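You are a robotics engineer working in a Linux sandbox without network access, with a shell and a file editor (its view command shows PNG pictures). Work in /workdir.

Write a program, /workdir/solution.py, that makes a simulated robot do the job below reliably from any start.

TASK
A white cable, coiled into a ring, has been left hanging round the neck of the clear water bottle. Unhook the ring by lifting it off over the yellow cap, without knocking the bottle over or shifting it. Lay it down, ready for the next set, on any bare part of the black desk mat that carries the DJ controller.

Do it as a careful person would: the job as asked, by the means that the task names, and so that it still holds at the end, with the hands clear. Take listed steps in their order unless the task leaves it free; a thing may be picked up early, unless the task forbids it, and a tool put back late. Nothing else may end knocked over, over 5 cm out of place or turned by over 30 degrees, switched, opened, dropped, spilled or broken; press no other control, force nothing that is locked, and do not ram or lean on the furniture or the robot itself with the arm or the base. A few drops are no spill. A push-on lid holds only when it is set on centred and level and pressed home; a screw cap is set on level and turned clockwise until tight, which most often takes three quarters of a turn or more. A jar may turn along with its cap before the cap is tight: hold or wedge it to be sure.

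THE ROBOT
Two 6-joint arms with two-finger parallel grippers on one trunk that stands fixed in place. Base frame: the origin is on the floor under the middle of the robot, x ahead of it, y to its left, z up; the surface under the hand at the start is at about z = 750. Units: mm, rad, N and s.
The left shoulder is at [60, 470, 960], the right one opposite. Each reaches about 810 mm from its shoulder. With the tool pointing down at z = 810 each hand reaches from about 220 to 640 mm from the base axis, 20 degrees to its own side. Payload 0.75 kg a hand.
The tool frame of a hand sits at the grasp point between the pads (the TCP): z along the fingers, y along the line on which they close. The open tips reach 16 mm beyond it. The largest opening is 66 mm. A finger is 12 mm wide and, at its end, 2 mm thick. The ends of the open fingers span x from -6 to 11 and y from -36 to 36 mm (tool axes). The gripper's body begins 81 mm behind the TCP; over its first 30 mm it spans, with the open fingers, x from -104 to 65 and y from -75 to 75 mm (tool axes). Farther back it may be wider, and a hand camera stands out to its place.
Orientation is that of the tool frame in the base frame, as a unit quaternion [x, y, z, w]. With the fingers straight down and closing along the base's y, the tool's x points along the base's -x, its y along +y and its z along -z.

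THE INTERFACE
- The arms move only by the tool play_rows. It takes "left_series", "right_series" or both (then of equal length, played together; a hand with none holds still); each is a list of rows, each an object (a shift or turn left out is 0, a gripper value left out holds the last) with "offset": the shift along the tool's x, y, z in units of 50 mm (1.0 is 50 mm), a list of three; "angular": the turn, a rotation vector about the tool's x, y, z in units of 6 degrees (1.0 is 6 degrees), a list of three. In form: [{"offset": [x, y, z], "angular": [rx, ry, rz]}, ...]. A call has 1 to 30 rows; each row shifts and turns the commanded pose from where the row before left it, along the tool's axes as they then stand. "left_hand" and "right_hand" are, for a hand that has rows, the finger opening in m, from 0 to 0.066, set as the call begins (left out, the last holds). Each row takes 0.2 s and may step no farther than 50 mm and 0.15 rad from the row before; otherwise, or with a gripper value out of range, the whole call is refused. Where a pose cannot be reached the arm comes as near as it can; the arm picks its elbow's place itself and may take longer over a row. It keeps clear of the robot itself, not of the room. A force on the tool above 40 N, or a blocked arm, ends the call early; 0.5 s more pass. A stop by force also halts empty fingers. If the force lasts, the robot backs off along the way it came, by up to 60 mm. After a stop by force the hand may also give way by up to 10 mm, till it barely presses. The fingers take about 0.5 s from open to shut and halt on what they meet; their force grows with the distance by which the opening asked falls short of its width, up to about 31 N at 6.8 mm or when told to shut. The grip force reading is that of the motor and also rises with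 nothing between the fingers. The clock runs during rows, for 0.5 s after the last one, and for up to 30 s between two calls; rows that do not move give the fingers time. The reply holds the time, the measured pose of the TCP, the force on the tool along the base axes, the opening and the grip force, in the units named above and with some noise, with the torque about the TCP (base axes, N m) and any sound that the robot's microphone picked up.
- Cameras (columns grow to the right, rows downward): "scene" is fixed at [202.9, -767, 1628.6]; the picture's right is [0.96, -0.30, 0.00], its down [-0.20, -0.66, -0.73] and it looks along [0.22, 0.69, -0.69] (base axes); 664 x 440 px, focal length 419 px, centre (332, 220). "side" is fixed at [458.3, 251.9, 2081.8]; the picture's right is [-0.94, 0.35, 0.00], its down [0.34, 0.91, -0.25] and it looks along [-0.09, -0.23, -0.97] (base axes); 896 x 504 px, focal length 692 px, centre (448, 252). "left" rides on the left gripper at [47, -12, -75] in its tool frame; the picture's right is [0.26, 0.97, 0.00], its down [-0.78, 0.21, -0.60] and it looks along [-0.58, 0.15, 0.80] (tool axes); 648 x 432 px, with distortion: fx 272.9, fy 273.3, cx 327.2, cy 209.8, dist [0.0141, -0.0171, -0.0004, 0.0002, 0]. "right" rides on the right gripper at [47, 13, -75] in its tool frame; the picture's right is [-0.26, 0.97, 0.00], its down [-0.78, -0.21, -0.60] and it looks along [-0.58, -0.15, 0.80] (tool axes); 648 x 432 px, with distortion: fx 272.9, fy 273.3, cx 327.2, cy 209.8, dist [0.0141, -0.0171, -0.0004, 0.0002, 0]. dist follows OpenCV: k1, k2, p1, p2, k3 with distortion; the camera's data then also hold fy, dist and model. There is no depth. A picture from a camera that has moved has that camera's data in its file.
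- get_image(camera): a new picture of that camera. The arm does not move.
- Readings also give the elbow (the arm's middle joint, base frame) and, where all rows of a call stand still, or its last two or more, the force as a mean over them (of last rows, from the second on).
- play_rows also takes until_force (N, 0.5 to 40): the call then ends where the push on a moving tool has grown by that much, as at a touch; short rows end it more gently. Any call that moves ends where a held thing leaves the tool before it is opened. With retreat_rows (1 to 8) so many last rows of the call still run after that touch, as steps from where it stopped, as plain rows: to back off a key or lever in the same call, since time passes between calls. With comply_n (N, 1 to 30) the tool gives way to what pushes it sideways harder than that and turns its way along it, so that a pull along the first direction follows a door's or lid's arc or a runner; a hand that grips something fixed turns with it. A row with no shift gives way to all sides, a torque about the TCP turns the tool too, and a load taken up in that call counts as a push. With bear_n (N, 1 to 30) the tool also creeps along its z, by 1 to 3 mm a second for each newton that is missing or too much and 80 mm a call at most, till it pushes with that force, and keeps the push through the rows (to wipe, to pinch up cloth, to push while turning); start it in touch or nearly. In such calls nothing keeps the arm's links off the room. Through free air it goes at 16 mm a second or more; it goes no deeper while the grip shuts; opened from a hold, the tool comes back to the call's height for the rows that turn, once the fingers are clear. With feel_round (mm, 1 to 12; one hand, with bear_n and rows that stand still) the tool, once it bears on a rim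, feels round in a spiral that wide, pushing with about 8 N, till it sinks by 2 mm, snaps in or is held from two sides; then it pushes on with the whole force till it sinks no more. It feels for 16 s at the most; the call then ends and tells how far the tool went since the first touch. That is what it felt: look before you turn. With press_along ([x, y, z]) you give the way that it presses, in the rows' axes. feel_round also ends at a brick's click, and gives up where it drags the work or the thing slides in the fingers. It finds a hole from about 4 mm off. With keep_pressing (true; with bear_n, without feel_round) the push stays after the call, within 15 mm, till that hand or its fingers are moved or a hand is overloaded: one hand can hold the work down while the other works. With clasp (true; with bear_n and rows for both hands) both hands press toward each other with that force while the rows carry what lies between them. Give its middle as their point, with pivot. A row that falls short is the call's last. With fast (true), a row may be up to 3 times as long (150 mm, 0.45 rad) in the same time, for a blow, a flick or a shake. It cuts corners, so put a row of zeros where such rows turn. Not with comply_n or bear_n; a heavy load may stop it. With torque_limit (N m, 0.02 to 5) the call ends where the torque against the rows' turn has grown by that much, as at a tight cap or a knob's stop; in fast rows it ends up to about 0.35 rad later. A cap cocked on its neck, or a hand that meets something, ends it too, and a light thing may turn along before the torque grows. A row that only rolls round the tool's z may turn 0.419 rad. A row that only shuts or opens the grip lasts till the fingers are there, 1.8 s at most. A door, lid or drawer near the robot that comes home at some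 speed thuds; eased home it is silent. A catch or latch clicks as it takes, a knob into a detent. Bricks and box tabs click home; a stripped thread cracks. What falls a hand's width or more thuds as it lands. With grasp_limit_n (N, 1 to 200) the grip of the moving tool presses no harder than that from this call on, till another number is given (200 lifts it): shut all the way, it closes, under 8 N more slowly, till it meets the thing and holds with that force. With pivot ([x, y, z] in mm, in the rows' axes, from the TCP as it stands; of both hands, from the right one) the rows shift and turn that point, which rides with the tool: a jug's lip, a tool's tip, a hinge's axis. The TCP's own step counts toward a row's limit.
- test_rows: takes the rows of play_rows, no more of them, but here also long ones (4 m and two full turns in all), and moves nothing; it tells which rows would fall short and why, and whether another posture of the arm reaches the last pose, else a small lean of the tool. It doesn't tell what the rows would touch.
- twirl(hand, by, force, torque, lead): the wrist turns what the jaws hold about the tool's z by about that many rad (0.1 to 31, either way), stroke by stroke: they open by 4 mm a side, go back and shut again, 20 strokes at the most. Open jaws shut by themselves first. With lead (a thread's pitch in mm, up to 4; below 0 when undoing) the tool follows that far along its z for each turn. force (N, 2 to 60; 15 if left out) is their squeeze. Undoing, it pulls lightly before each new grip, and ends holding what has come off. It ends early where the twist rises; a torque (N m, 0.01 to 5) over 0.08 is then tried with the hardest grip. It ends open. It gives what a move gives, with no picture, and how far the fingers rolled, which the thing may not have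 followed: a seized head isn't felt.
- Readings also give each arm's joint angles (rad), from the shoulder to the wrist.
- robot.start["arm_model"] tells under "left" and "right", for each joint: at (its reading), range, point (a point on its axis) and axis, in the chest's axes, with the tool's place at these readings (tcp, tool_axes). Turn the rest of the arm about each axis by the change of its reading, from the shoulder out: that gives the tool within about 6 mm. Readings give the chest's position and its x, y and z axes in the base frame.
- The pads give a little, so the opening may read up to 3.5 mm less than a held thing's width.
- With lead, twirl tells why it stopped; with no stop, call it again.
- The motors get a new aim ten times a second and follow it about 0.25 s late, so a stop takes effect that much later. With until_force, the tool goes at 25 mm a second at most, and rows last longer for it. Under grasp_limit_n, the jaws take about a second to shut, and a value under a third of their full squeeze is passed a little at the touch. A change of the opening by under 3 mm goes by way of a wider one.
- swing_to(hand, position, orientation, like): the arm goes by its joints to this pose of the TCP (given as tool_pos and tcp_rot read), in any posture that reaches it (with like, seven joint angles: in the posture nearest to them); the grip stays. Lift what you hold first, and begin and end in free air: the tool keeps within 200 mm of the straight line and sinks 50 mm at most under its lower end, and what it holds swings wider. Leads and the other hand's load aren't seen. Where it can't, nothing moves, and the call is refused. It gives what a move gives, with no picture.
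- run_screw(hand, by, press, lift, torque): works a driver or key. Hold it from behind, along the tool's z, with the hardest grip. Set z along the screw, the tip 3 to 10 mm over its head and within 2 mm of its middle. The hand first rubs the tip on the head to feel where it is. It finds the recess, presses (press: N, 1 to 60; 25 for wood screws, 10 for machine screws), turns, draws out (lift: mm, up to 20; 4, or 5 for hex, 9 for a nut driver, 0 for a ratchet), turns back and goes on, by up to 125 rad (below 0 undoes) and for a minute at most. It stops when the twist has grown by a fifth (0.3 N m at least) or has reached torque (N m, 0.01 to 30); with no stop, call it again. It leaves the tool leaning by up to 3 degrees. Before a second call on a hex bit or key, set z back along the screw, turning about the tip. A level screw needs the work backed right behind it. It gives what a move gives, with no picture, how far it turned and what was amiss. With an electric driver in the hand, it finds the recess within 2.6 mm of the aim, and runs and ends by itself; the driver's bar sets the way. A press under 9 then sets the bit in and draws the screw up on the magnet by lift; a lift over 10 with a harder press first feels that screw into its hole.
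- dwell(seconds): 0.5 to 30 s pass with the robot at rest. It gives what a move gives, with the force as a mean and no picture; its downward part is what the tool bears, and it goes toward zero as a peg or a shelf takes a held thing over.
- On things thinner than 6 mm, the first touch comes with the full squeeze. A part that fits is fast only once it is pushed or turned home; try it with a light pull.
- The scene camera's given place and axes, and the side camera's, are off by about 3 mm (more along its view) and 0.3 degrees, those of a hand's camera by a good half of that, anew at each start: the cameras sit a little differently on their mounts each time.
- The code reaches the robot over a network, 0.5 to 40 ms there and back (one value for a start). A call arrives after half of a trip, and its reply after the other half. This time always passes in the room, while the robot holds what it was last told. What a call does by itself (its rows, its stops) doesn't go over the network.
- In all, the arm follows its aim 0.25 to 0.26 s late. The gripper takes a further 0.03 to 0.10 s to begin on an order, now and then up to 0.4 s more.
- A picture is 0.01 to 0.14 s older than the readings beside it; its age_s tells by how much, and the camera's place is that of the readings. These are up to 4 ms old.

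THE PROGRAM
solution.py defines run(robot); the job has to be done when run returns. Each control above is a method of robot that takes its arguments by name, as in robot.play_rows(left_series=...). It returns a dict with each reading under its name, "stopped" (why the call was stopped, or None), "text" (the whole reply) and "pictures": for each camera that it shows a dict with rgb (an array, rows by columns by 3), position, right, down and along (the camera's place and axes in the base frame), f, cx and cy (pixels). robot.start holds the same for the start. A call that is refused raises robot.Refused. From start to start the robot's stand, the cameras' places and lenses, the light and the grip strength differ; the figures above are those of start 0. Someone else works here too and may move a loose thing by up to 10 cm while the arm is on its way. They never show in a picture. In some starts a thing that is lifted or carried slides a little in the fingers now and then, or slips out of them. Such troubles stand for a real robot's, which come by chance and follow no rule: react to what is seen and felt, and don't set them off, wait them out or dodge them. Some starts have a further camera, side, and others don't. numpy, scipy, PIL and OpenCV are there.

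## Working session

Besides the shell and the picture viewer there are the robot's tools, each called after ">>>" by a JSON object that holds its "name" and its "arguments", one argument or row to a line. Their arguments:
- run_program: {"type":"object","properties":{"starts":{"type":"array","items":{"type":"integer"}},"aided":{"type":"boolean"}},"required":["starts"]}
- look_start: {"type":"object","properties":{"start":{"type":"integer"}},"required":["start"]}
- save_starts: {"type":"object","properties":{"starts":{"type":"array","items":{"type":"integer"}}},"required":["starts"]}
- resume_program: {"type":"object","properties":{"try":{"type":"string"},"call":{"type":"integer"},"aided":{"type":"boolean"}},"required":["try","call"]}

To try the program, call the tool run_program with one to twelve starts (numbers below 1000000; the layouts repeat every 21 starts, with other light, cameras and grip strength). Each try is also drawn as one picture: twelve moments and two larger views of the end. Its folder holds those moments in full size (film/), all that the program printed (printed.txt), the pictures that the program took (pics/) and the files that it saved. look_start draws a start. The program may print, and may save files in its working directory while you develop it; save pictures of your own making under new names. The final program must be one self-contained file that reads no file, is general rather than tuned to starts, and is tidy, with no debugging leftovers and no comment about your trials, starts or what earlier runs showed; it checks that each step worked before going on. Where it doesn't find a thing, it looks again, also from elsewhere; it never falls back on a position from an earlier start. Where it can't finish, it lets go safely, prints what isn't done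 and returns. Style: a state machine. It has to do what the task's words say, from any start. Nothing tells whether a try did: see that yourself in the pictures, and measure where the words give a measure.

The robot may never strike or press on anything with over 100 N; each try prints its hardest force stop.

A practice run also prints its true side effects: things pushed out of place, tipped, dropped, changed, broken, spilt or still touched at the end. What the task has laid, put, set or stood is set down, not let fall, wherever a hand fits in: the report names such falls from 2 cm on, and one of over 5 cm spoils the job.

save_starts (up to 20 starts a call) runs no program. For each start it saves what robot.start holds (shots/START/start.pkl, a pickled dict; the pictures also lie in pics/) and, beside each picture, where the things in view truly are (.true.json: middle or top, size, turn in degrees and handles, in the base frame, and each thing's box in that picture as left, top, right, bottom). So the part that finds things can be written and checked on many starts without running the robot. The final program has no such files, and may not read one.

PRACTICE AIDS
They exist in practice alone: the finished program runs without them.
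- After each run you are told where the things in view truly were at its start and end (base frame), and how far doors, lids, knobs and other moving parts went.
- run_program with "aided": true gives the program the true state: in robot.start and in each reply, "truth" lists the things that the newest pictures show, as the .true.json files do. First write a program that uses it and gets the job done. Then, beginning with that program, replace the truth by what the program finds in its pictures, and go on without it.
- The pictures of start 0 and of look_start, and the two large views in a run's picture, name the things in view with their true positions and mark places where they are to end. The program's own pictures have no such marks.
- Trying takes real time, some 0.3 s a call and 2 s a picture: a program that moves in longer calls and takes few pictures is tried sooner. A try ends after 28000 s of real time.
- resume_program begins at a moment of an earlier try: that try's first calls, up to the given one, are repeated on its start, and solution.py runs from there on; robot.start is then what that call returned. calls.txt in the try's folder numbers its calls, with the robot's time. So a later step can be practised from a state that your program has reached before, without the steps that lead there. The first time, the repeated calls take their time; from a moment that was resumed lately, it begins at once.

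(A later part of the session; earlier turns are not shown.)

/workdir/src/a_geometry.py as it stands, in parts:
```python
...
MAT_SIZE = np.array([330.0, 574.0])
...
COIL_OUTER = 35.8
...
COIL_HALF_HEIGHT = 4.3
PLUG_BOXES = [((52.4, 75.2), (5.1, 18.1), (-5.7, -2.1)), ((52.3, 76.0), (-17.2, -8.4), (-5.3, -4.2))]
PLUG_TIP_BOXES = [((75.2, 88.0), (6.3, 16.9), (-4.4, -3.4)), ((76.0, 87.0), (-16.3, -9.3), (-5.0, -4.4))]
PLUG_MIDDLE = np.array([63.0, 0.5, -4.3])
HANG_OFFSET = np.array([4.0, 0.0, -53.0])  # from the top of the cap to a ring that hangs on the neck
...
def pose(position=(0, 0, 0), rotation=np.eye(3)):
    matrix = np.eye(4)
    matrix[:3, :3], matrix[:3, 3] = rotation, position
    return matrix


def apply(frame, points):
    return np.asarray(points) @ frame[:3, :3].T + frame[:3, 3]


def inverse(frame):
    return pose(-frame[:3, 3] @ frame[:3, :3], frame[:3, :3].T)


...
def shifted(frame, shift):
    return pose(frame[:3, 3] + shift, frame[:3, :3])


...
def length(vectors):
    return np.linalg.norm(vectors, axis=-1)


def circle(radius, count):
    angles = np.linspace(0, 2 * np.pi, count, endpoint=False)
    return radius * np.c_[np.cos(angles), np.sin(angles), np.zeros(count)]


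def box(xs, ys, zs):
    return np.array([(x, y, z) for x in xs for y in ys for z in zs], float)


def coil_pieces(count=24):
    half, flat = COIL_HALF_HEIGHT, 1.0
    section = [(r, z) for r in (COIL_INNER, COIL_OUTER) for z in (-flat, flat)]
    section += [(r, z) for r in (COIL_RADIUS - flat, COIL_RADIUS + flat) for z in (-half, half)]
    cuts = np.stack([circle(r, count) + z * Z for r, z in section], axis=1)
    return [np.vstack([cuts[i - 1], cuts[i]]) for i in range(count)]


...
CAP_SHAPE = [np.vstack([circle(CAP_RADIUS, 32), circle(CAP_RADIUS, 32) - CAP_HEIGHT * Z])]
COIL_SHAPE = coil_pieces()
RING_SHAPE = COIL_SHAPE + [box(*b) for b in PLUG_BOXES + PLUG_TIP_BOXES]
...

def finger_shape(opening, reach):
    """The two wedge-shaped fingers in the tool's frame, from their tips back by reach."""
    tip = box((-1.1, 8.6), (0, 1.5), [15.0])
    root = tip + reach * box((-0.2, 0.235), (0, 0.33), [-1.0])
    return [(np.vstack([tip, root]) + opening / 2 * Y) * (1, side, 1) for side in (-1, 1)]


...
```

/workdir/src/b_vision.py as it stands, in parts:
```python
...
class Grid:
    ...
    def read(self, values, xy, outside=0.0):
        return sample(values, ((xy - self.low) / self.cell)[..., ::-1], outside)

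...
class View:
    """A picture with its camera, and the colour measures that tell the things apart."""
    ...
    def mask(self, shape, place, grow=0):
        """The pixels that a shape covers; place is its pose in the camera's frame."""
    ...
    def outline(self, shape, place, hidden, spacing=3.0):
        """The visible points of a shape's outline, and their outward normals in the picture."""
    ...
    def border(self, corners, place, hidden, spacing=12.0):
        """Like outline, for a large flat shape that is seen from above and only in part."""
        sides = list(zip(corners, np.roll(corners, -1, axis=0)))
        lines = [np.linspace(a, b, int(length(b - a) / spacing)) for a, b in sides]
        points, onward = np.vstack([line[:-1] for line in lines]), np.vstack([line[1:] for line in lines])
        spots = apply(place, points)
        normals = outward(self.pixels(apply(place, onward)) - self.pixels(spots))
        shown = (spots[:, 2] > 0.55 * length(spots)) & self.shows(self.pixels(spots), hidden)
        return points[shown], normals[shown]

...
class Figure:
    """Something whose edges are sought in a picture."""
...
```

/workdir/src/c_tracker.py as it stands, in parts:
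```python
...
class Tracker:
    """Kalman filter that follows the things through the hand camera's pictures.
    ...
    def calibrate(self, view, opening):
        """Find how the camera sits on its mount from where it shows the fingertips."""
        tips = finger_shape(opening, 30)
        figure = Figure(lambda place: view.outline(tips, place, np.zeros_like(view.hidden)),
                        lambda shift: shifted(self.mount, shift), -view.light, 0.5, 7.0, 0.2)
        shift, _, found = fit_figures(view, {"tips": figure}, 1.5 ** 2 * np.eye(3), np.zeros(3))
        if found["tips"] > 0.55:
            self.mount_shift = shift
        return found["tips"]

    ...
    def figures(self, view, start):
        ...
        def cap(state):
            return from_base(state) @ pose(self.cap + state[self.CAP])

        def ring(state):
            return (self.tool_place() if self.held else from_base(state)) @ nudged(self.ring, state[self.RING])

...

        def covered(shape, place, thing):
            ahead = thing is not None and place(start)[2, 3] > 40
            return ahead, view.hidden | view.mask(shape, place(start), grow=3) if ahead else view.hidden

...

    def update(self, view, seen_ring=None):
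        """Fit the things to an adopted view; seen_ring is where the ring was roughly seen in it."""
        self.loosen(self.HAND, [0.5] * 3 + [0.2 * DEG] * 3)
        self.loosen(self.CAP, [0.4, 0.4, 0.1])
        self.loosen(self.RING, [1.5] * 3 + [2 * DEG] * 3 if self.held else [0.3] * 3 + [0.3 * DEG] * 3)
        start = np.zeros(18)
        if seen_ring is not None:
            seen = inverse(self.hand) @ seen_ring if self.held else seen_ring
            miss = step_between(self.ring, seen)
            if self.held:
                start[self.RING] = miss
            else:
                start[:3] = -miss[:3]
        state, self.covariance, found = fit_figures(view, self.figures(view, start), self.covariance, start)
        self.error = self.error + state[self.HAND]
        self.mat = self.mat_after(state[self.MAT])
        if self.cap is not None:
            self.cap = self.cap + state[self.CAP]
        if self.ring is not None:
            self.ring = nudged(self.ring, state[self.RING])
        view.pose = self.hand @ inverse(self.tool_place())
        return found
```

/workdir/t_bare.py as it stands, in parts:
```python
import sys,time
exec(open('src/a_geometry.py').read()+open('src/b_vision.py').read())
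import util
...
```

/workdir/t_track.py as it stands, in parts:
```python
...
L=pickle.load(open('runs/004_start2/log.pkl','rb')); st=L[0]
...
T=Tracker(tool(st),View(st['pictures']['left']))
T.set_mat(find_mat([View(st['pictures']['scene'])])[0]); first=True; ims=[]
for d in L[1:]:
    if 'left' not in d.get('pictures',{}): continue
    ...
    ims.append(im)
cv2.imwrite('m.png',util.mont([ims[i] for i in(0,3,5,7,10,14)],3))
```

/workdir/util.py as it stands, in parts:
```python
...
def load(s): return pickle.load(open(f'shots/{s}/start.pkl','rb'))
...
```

```bash
cd /workdir && python - <<'E'
s=open('t_track.py').read()
s=s.replace("for d in L[1:]:","L[0]['read']=L[0]; L[0]['tag']='start'\nfor d in L:")
s=s.replace("(0,3,5,7,10,14)","(0,1,4,6,10,15)")
open('t_track.py','w').write(s)
E
python t_track.py
```

```text
calib 0.1874781624559562 [0. 0. 0.]
[(np.float32(0.70403), array([400., 168.]))]
{'mat': np.float64(0.4390184900281491), 'cap': np.float64(0.5066548991402583)}
0.7577275 [ 0.  14.5  0. ] [383.  150.  912.9]
start 0.75 {'mat': 0.48, 'cap': 0.52, 'ring': 0.64} err [-0.7 -2.   2.4] [-3.3  4.2 -0.7] cap [378.2 150.2 965.9] ring [382.6 149.4 912.9] [ 1.7 14.   1.4] mat [ 368.2 -234.3] true [393.0, 150.0, 906.0] [405.6 150.2 906.1] 1.7s
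a_left 0.45 {'mat': 0.24, 'cap': 0.42, 'ring': 0.44} err [ 5.4 -0.1  2. ] [-5.7  4.5 -0.2] cap [376.1 149.1 966. ] ring [379.8 149.  913.4] [ 1.8 15.1  2.1] mat [ 366.5 -236.2] true [393.0, 150.0, 906.0] [402.7 149.7 906.2] 0.4s
b_left 0.50 {'mat': 0.38, 'cap': 0.45, 'ring': 0.44} err [ 4.4 -1.4  3.5] [-6.   4.1  0.6] cap [376. 149. 966.] ring [379.8 148.8 913.6] [ 1.6 15.5  2.8] mat [ 366.5 -236.5] true [393.0, 150.0, 906.0] [402.7 149.5 906.2] 0.3s
c_left 0.52 {'mat': 0.42, 'cap': 0.38, 'ring': 0.45} err [ 4.1 -2.2  3.1] [-6.   4.3  1.3] cap [375.9 148.9 966. ] ring [379.8 148.7 913.4] [ 1.4 16.2  3. ] mat [ 365.5 -236.5] true [393.0, 150.0, 906.0] [402.5 149.3 905.7] 0.4s
d_left 0.56 {'mat': 0.4, 'cap': 0.39, 'ring': 0.44} err [ 3.8 -3.   3.1] [-6.   4.2  1.9] cap [376.2 148.8 966. ] ring [379.8 148.7 913.1] [ 1.2 16.3  2.8] mat [ 365.1 -236.4] true [393.0, 150.0, 906.0] [402.5 149.2 905.4] 0.3s
e_left 0.50 {'mat': 0.39, 'cap': 0.36, 'ring': 0.42} err [ 3.8 -3.2  3. ] [-6.   4.2  1.9] cap [376.2 148.7 966. ] ring [379.8 148.8 913.1] [ 1.1 16.2  2.8] mat [ 365.2 -236.5] true [393.0, 150.0, 906.0] [402.6 149.3 905.5] 0.2s
f_left 0.38 {'mat': 0.29, 'cap': 0.29, 'ring': 0.37} err [ 3.7 -2.7  2.7] [-6.2  4.1  1.8] cap [376.2 148.3 966. ] ring [381.3 147.4 917.6] [ 0.3 17.5  3.9] mat [ 365.4 -236.7] true [392.0, 148.0, 907.0] [403.9 147.6 909.5] 0.2s
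l1_left 0.49 {'mat': 0.31, 'cap': 0.37, 'ring': 0.37} err [ 3.7 -2.9  3. ] [-6.2  4.1  1.8] cap [376.3 148.4 966. ] ring [380.8 147.9 918.5] [ 0.7 18.1  4.3] mat [ 365.3 -236.6] true [392.0, 149.0, 908.0] [403.4 148.2 910.1] 0.2s
l2_left 0.43 {'mat': 0.24, 'cap': 0.33, 'ring': 0.39} err [ 3.6 -2.8  4.3] [-6.   4.1  1.8] cap [376.3 148.4 966. ] ring [380.2 148.9 929.5] [-0.3 16.4  1.9] mat [ 365.4 -236.5] true [391.0, 149.0, 921.0] [402.9 148.8 921.7] 0.3s
l3_left 0.42 {'mat': 0.22, 'cap': 0.3, 'ring': 0.41} err [ 4.2 -2.4  3.6] [-6.   4.2  1.7] cap [376.2 148.3 966.1] ring [381.5 147.5 944.6] [ 0.7 13.9  2.5] mat [ 365.4 -236.4] true [392.0, 148.0, 937.0] [404.6 147.8 937.9] 0.4s
l4_left 0.51 {'mat': 0.21, 'cap': 0.44, 'ring': 0.45} err [ 4.3 -2.2  3.5] [-6.   4.2  1.7] cap [376.2 148.2 966.1] ring [382.9 147.  954.6] [ 1.  12.8  4.3] mat [ 365.4 -236.4] true [393.0, 147.0, 946.0] [406.1 147.4 948.3] 0.4s
l5_left 0.56 {'mat': 0.18, 'cap': 0.3, 'ring': 0.47} err [ 4.3 -2.1  3.7] [-6.1  4.2  1.6] cap [376.1 148.3 966. ] ring [381.9 148.5 966.1] [ 0.6 12.9  3.6] mat [ 365.5 -236.6] true [392.0, 149.0, 958.0] [405.1 148.8 959.8] 0.3s
l6_left 0.55 {'mat': 0.23, 'cap': 0.2, 'ring': 0.5} err [ 4.3 -1.9  4. ] [-6.1  4.3  1.4] cap [376.  148.3 966.1] ring [380.3 148.9 974.4] [ 0.1 14.1  2.6] mat [ 365.6 -236.7] true [391.0, 149.0, 967.0] [403.3 149.  967.6] 0.3s
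l7_left 0.55 {'mat': 0.22, 'cap': 0.2, 'ring': 0.49} err [ 4.8 -1.6  3.7] [-6.1  4.5  1.2] cap [375.9 148.3 966.1] ring [381.4 149.1 984.8] [-0.3 14.4  1.8] mat [ 365.6 -236.7] true [392.0, 149.0, 977.0] [404.4 149.  977.8] 0.2s
l8_left 0.57 {'mat': 0.21, 'cap': 0.29, 'ring': 0.47} err [ 4.6 -1.4  3.5] [-6.1  4.5  1.1] cap [375.9 148.3 966.1] ring [381.  149.4 995.1] [-0.2 14.5  1.8] mat [ 365.6 -236.7] true [392.0, 149.0, 988.0] [404.  149.3 988.1] 0.3s
l9_left 0.57 {'mat': 0.2, 'cap': 0.29, 'ring': 0.42} err [ 4.5 -1.6  3.4] [-6.1  4.6  0.9] cap [376.  148.3 966.1] ring [ 381.1  149.6 1003.2] [-0.  13.8  1.4] mat [ 365.6 -236.7] true [392.0, 150.0, 996.0] [404.2 149.7 996.5] 0.2s
```

View /workdir/m.png

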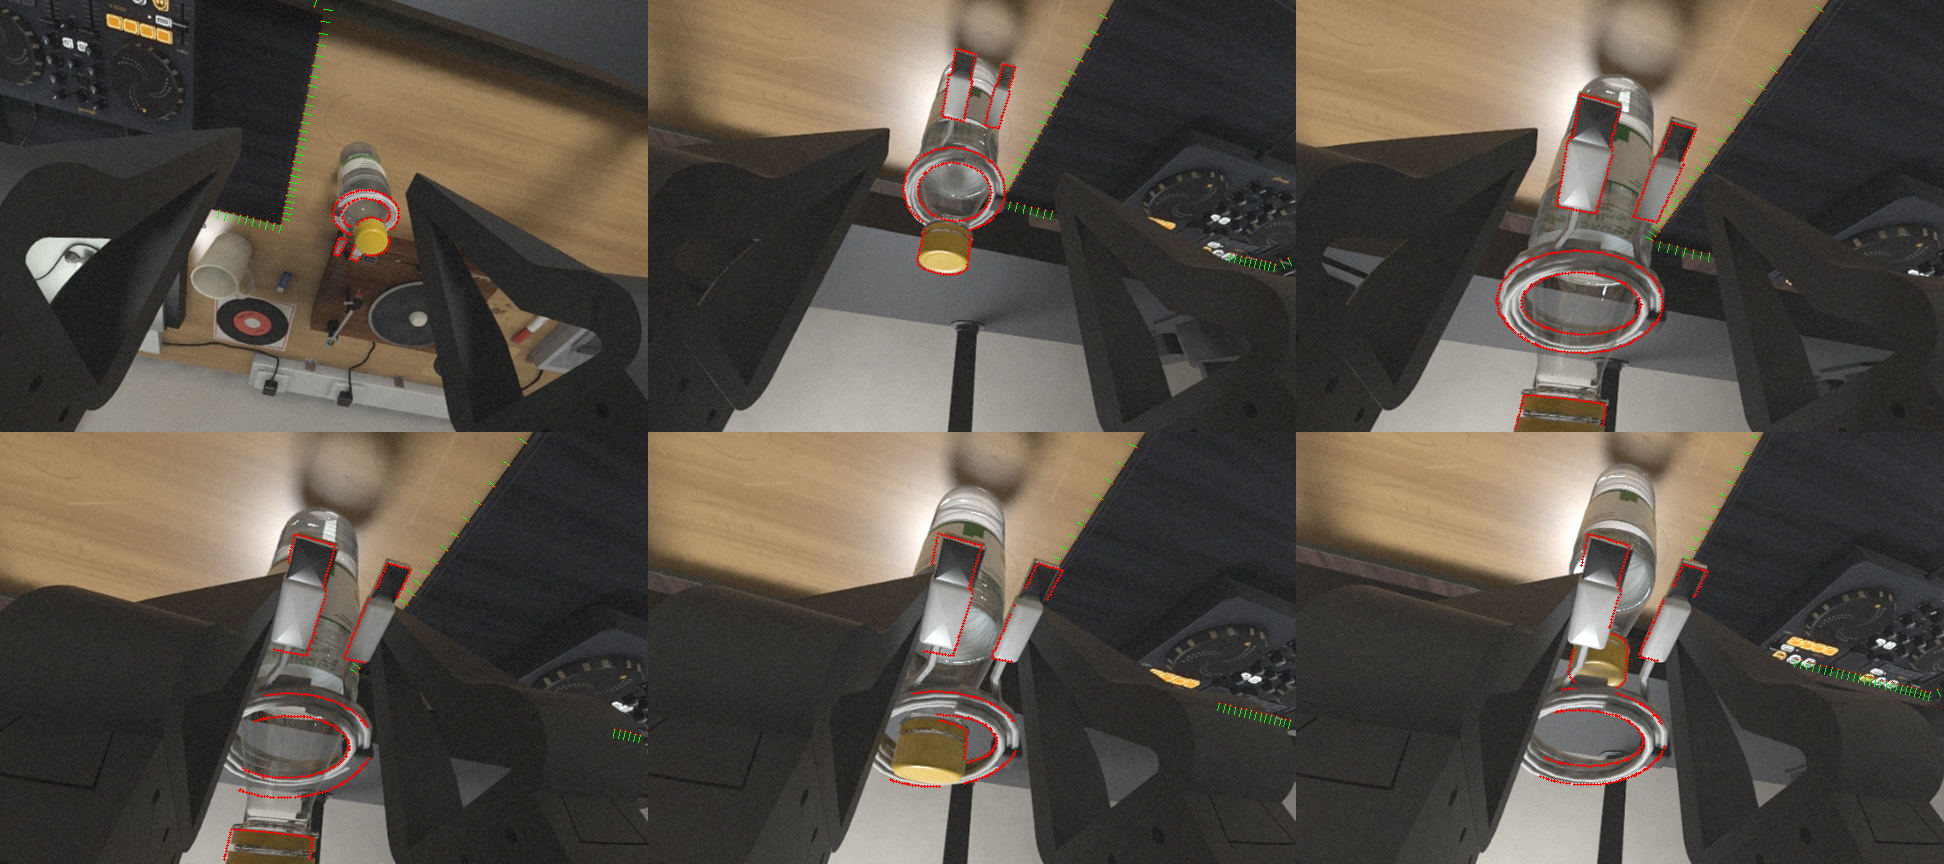

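```bash
cd /workdir && python - <<'E'
g=open('src/a_geometry.py').read()
g=g.replace("PLUG_TIP_BOXES = [((75.2, 88.0), (6.3, 16.9), (-4.4, -3.4)), ((76.0, 87.0), (-16.3, -9.3), (-5.0, -4.4))]\n","PLUG_EXTENT = ((52.0, 88.0), (-17.5, 18.5), (-7.5, -1.0))\n")
a=g.index("COIL_SHAPE = coil_pieces()"); b=g.index("def finger_shape")
g=g[:a]+'''RING_SHAPE = coil_pieces() + [box(*sides) for sides in PLUG_BOXES]
RING_POINTS = np.vstack([circle(COIL_OUTER, 16) + s * COIL_HALF_HEIGHT * Z for s in (-1, 1)] + [box(*PLUG_EXTENT)])
# The mat's side toward the robot is left out: it can't be told from the desk's edge.
MAT_BORDER = np.array([(-1, 1, 0), (1, 1, 0), (1, -1, 0), (-1, -1, 0)]) * np.r_[MAT_SIZE / 2, 0]


'''+g[b:]
open('src/a_geometry.py','w').write(g)
v=open('src/b_vision.py').read()
v=v.replace('''        """Like outline, for a large flat shape that is seen from above and only in part."""
        sides = list(zip(corners, np.roll(corners, -1, axis=0)))
        lines = [np.linspace(a, b, int(length(b - a) / spacing)) for a, b in sides]''','''        """Like outline, for a long border line that runs clockwise as seen from above."""
        lines = [np.linspace(a, b, int(length(b - a) / spacing)) for a, b in zip(corners, corners[1:])]''')
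open('src/b_vision.py','w').write(v)
t=open('src/c_tracker.py').read()
a=t.index("        def covered("); b=t.index("    def update(")
t=t[:a]+'''        figures, by_cap, by_ring, cap_distance = {}, view.hidden, view.hidden, 0.0
        if self.cap is not None and cap(start)[2, 3] > 40:
            by_cap = view.hidden | view.mask(CAP_SHAPE, cap(start), grow=3)
            cap_distance = length(cap(start)[:3, 3])
            figures["cap"] = Figure(lambda place: view.outline(CAP_SHAPE, place, by_ring),
                                    cap, view.yellow, 0.3, 7.0, 0.15)
        if self.ring is not None and ring(start)[2, 3] > 40:
            nearer = [piece for piece in RING_SHAPE if length(apply(ring(start), piece[0])) < cap_distance]
            by_ring = view.hidden | view.mask(nearer, ring(start), grow=3)
            figures["ring"] = Figure(lambda place: view.outline(RING_SHAPE, place, by_cap),
                                     ring, view.white, 0.15, 4.0, 0.08)
        figures["mat"] = Figure(lambda place: view.border(MAT_BORDER, place, by_cap | by_ring),
                                mat, -view.light, 0.6, 20.0, 0.03)
        return figures

'''+t[b:]
open('src/c_tracker.py','w').write(t)
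E
python t_track.py | cut -c1-230
cat > t_cal.py <<'E'
exec(''.join(open('src/'+f).read() for f in('a_geometry.py','b_vision.py','c_tracker.py')))
import util
np.set_printoptions(suppress=True,precision=2,linewidth=220)
def tool(r): return pose(r['left_tool_pos'],Rotation.from_quat(r['left_tcp_rot']).as_matrix())
for s in (0,11,21,24,1,2,3,5):
    st=util.load(s); v=View(st['pictures']['left']); T=Tracker(tool(st),v)
    m=st['arm_model']['left']; A=pose(np.array(m['tcp'])+[0,0,960],np.array(m['tool_axes']).T); M=inverse(A)@v.pose
    print(s,T.calibrate(v,st['left_width']),T.mount_shift,inverse(T.mount)[:3,3],M[:3,3],Rotation.from_matrix(M[:3,:3]).as_rotvec(degrees=True),Rotation.from_matrix(T.mount[:3,:3].T).as_rotvec(degrees=True))
E
python t_cal.py
```

```text
calib 0.1874781624559562 [0. 0. 0.]
[(np.float32(0.70403), array([400., 168.]))]
{'cap': np.float64(0.5079949486389949), 'mat': np.float64(0.44849372288340156)}
0.7606499 [  0.   14.5 180. ] [383.3 149.  912.9]
start 0.78 {'cap': 0.51, 'ring': 0.59, 'mat': 0.49} err [-0.9 -2.4  2.7] [-3.2  4.2 -0.6] cap [378.6 150.3 965.9] ring [382.7 149.5 913. ] [  -1.4   14.5 -178.7] mat [ 368.4 -233.7] true [393.0, 150.0, 906.0] [406.1 148.9 907.9] 1
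a_left 0.48 {'cap': 0.46, 'ring': 0.41, 'mat': 0.35} err [ 5.4 -0.3  2.2] [-5.6  4.5 -0.4] cap [376.2 149.2 966. ] ring [380.2 149.2 912.8] [  -0.8   15.8 -178.3] mat [ 366.4 -235.7] true [393.0, 150.0, 906.0] [403.6 148.8 907.2] 
b_left 0.52 {'cap': 0.47, 'ring': 0.4, 'mat': 0.45} err [ 4.8 -1.6  3.4] [-5.9  4.   0.3] cap [376.3 149.2 966. ] ring [380.2 149.  913.3] [  -0.8   16.4 -177.2] mat [ 366.1 -235.7] true [393.0, 150.0, 906.0] [403.5 148.6 907.5] 0
c_left 0.47 {'cap': 0.38, 'ring': 0.37, 'mat': 0.45} err [ 3.7 -2.4  2.7] [-6.   4.5  0.8] cap [376.1 149.3 966. ] ring [380.2 148.9 913.3] [  -0.7   16.9 -176.6] mat [ 365.5 -235.7] true [393.0, 150.0, 906.0] [403.4 148.6 907.3] 
d_left 0.41 {'cap': 0.39, 'ring': 0.32, 'mat': 0.34} err [ 2.8 -3.6  2.9] [-6.   4.3  0.9] cap [376.4 149.3 966. ] ring [380.2 149.  912.8] [  -0.6   17.2 -176.3] mat [ 364.9 -235.7] true [393.0, 150.0, 906.0] [403.4 148.7 906.7] 
e_left 0.44 {'cap': 0.36, 'ring': 0.36, 'mat': 0.36} err [ 2.7 -3.2  2.9] [-6.   4.3  1.2] cap [376.5 149.4 966. ] ring [380.2 148.9 912.8] [  -0.7   17.2 -176. ] mat [ 364.9 -235.7] true [393.0, 150.0, 906.0] [403.4 148.6 906.6] 
f_left 0.40 {'cap': 0.3, 'ring': 0.32, 'mat': 0.39} err [ 2.6 -2.5  2.5] [-6.2  4.2  1.1] cap [376.5 149.  966. ] ring [382.6 145.7 911.2] [  -0.3   17.4 -178.2] mat [ 365.  -235.9] true [392.0, 148.0, 907.0] [405.8 145.6 905. ] 0
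l1_left 0.44 {'cap': 0.37, 'ring': 0.31, 'mat': 0.38} err [ 2.6 -2.8  2.8] [-6.1  4.2  1.2] cap [376.5 149.2 966. ] ring [381.9 145.6 912. ] [   0.7   17.9 -177.8] mat [ 364.9 -235.8] true [392.0, 149.0, 908.0] [405.  145.9 905.6]
l2_left 0.47 {'cap': 0.26, 'ring': 0.32, 'mat': 0.39} err [ 3.9 -2.6  3.7] [-6.   4.3  1.2] cap [375.8 149.1 966. ] ring [382.2 145.8 925.4] [   0.4   18.2 -178.3] mat [ 365.2 -235.7] true [391.0, 149.0, 921.0] [405.3 145.9 918.8]
l3_left 0.41 {'cap': 0.31, 'ring': 0.38, 'mat': 0.37} err [ 4.1 -2.3  3.5] [-6.   4.3  1.2] cap [375.8 149.  966. ] ring [383.7 144.1 940.2] [   1.2   16.6 -179.5] mat [ 365.2 -235.7] true [392.0, 148.0, 937.0] [407.  144.6 934.3]
l4_left 0.43 {'cap': 0.32, 'ring': 0.4, 'mat': 0.29} err [ 4.2 -2.1  3.7] [-5.9  4.4  1.2] cap [375.8 149.  966. ] ring [380.2 145.8 954.1] [   0.5   13.4 -176.8] mat [ 365.1 -235.7] true [393.0, 147.0, 946.0] [403.8 145.9 949.5] 
l5_left 0.57 {'cap': 0.29, 'ring': 0.5, 'mat': 0.31} err [ 4.2 -1.8  3.8] [-6.   4.4  1.1] cap [375.8 149.  966. ] ring [377.7 147.4 965.1] [   0.    13.7 -176. ] mat [ 365.2 -235.8] true [392.0, 149.0, 958.0] [401.3 147.4 960.4] 
l6_left 0.58 {'cap': 0.2, 'ring': 0.48, 'mat': 0.28} err [ 4.4 -1.6  4. ] [-5.9  4.4  1.1] cap [375.8 149.  966. ] ring [375.8 147.2 973.6] [   0.    14.3 -175.6] mat [ 365.2 -235.7] true [391.0, 149.0, 967.0] [399.3 147.2 968.6] 
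l7_left 0.56 {'cap': 0.19, 'ring': 0.47, 'mat': 0.31} err [ 4.5 -1.4  3.9] [-5.9  4.4  1. ] cap [375.8 148.9 966. ] ring [375.9 147.  983.8] [  -0.3   14.7 -176. ] mat [ 365.2 -235.7] true [392.0, 149.0, 977.0] [399.4 146.8 978.7]
l8_left 0.51 {'cap': 0.27, 'ring': 0.34, 'mat': 0.3} err [ 4.5 -1.1  3.8] [-5.9  4.4  0.9] cap [375.8 148.8 966. ] ring [375.5 147.6 993.3] [  -0.7   15.8 -178.2] mat [ 365.1 -235.6] true [392.0, 149.0, 988.0] [398.9 147.3 987.8] 
l9_left 0.49 {'cap': 0.24, 'ring': 0.36, 'mat': 0.26} err [ 4.2 -1.2  3.6] [-5.8  4.4  0.9] cap [375.9 148.8 966. ] ring [ 374.6  147.2 1000.9] [   0.6   13.9 -179.6] mat [ 365.1 -235.7] true [392.0, 150.0, 996.0] [398.2 147.5 996
0 0.23391080529123243 [0. 0. 0.] [ 46.78 -12.87 -75.24] [ 46.79 -12.9  -75.23] [-31.14 -23.93  72.5 ] [-31.1  -23.95  72.44]
11 0.22715125138270564 [0. 0. 0.] [ 47.8  -12.48 -75.04] [ 47.67 -12.62 -75.07] [-31.12 -23.95  72.53] [-31.18 -23.94  72.57]
21 0.24618632441389438 [0. 0. 0.] [ 47.87 -12.97 -75.01] [ 47.88 -12.81 -74.91] [-31.05 -23.96  72.44] [-31.01 -23.98  72.38]
24 0.19956567093852007 [0. 0. 0.] [ 46.77 -13.27 -74.89] [ 46.84 -13.17 -74.75] [-31.05 -23.95  72.49] [-31.01 -23.91  72.49]
1 0.18498433748140508 [0. 0. 0.] [ 47.82 -12.34 -74.99] [ 47.84 -12.46 -74.99] [-31.14 -23.99  72.47] [-31.11 -24.    72.41]
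2 0.1874781624559562 [0. 0. 0.] [ 46.83 -12.04 -75.24] [ 47.02 -12.07 -75.2 ] [-31.1  -23.93  72.43] [-31.08 -23.85  72.39]
3 0.11747902443236173 [0. 0. 0.] [ 46.63 -12.59 -75.32] [ 46.63 -12.33 -75.13] [-31.08 -23.99  72.49] [-31.1  -23.98  72.43]
5 0.06812285555891277 [0. 0. 0.] [ 47.68 -12.34 -75.25] [ 47.59 -12.27 -75.16] [-31.15 -23.99  72.33] [-31.18 -23.96  72.29]
```

```bash
cd /workdir && python - <<'E'
t=open('src/c_tracker.py').read()
a=t.index("        tips = finger_shape(opening, 30)"); b=t.index("        shift, _, found = fit")
t=t[:a]+'''        def tips(place):
            points, normals = view.outline(finger_shape(opening, 30), place, np.zeros_like(view.hidden))
            return points[points[:, 2] > -10], normals[points[:, 2] > -10]

        figure = Figure(tips, lambda shift: shifted(self.mount, shift), -view.light, 0.5, 7.0, 0.2)
'''+t[b:]
t=t.replace('''        if found["tips"] > 0.55:
            self.mount_shift = shift
''','''        self.mount_shift = shift
''')
open('src/c_tracker.py','w').write(t)
E
python t_cal.py | cut -c1-60; python - <<'E'
import os; os.chdir('/workdir')
exec(''.join(open('src/'+f).read() for f in('a_geometry.py','b_vision.py','c_tracker.py')))
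import util
st=util.load(0); v=View(st['pictures']['left'])
print(v.light[140,230:250].round(2)); print(st['pictures']['left']['rgb'][140,230:250].T)
E
```

```text
0 0.36699588908662184 [-0.68  0.48  0.96] [ 46.78 -12.87 -75
11 0.3618504319996221 [ 0.73 -0.91  2.07] [ 47.8  -12.48 -75
21 0.39271604619151174 [-0.52 -2.57 -1.28] [ 47.87 -12.97 -7
24 0.3059913537673082 [-0.18  1.09  1.55] [ 46.77 -13.27 -74
1 0.2993840050452007 [ 0.38 -1.19 -1.89] [ 47.82 -12.34 -74.
2 0.290281155096481 [-0.5   0.97  0.3 ] [ 46.83 -12.04 -75.2
3 0.1623616468996958 [ 3.21 -0.14  5.94] [ 46.63 -12.59 -75.
5 0.10132762722590363 [1.43 0.24 3.04] [ 47.68 -12.34 -75.25
[3.67 3.67 3.69 3.7  3.69 3.69 3.7  3.72 3.79 3.98 4.18 4.26 4.28 4.29
 4.3  4.31 4.32 4.32 4.33 4.32]
[[32 31 33 34 32 33 33 34 35 48 66 71 71 72 73 73 74 75 76 75]
 [28 28 28 29 28 28 28 30 29 37 52 55 55 55 56 57 57 56 59 57]
 [24 24 25 25 24 24 24 24 21 26 37 39 38 38 40 40 39 40 41 39]]
```

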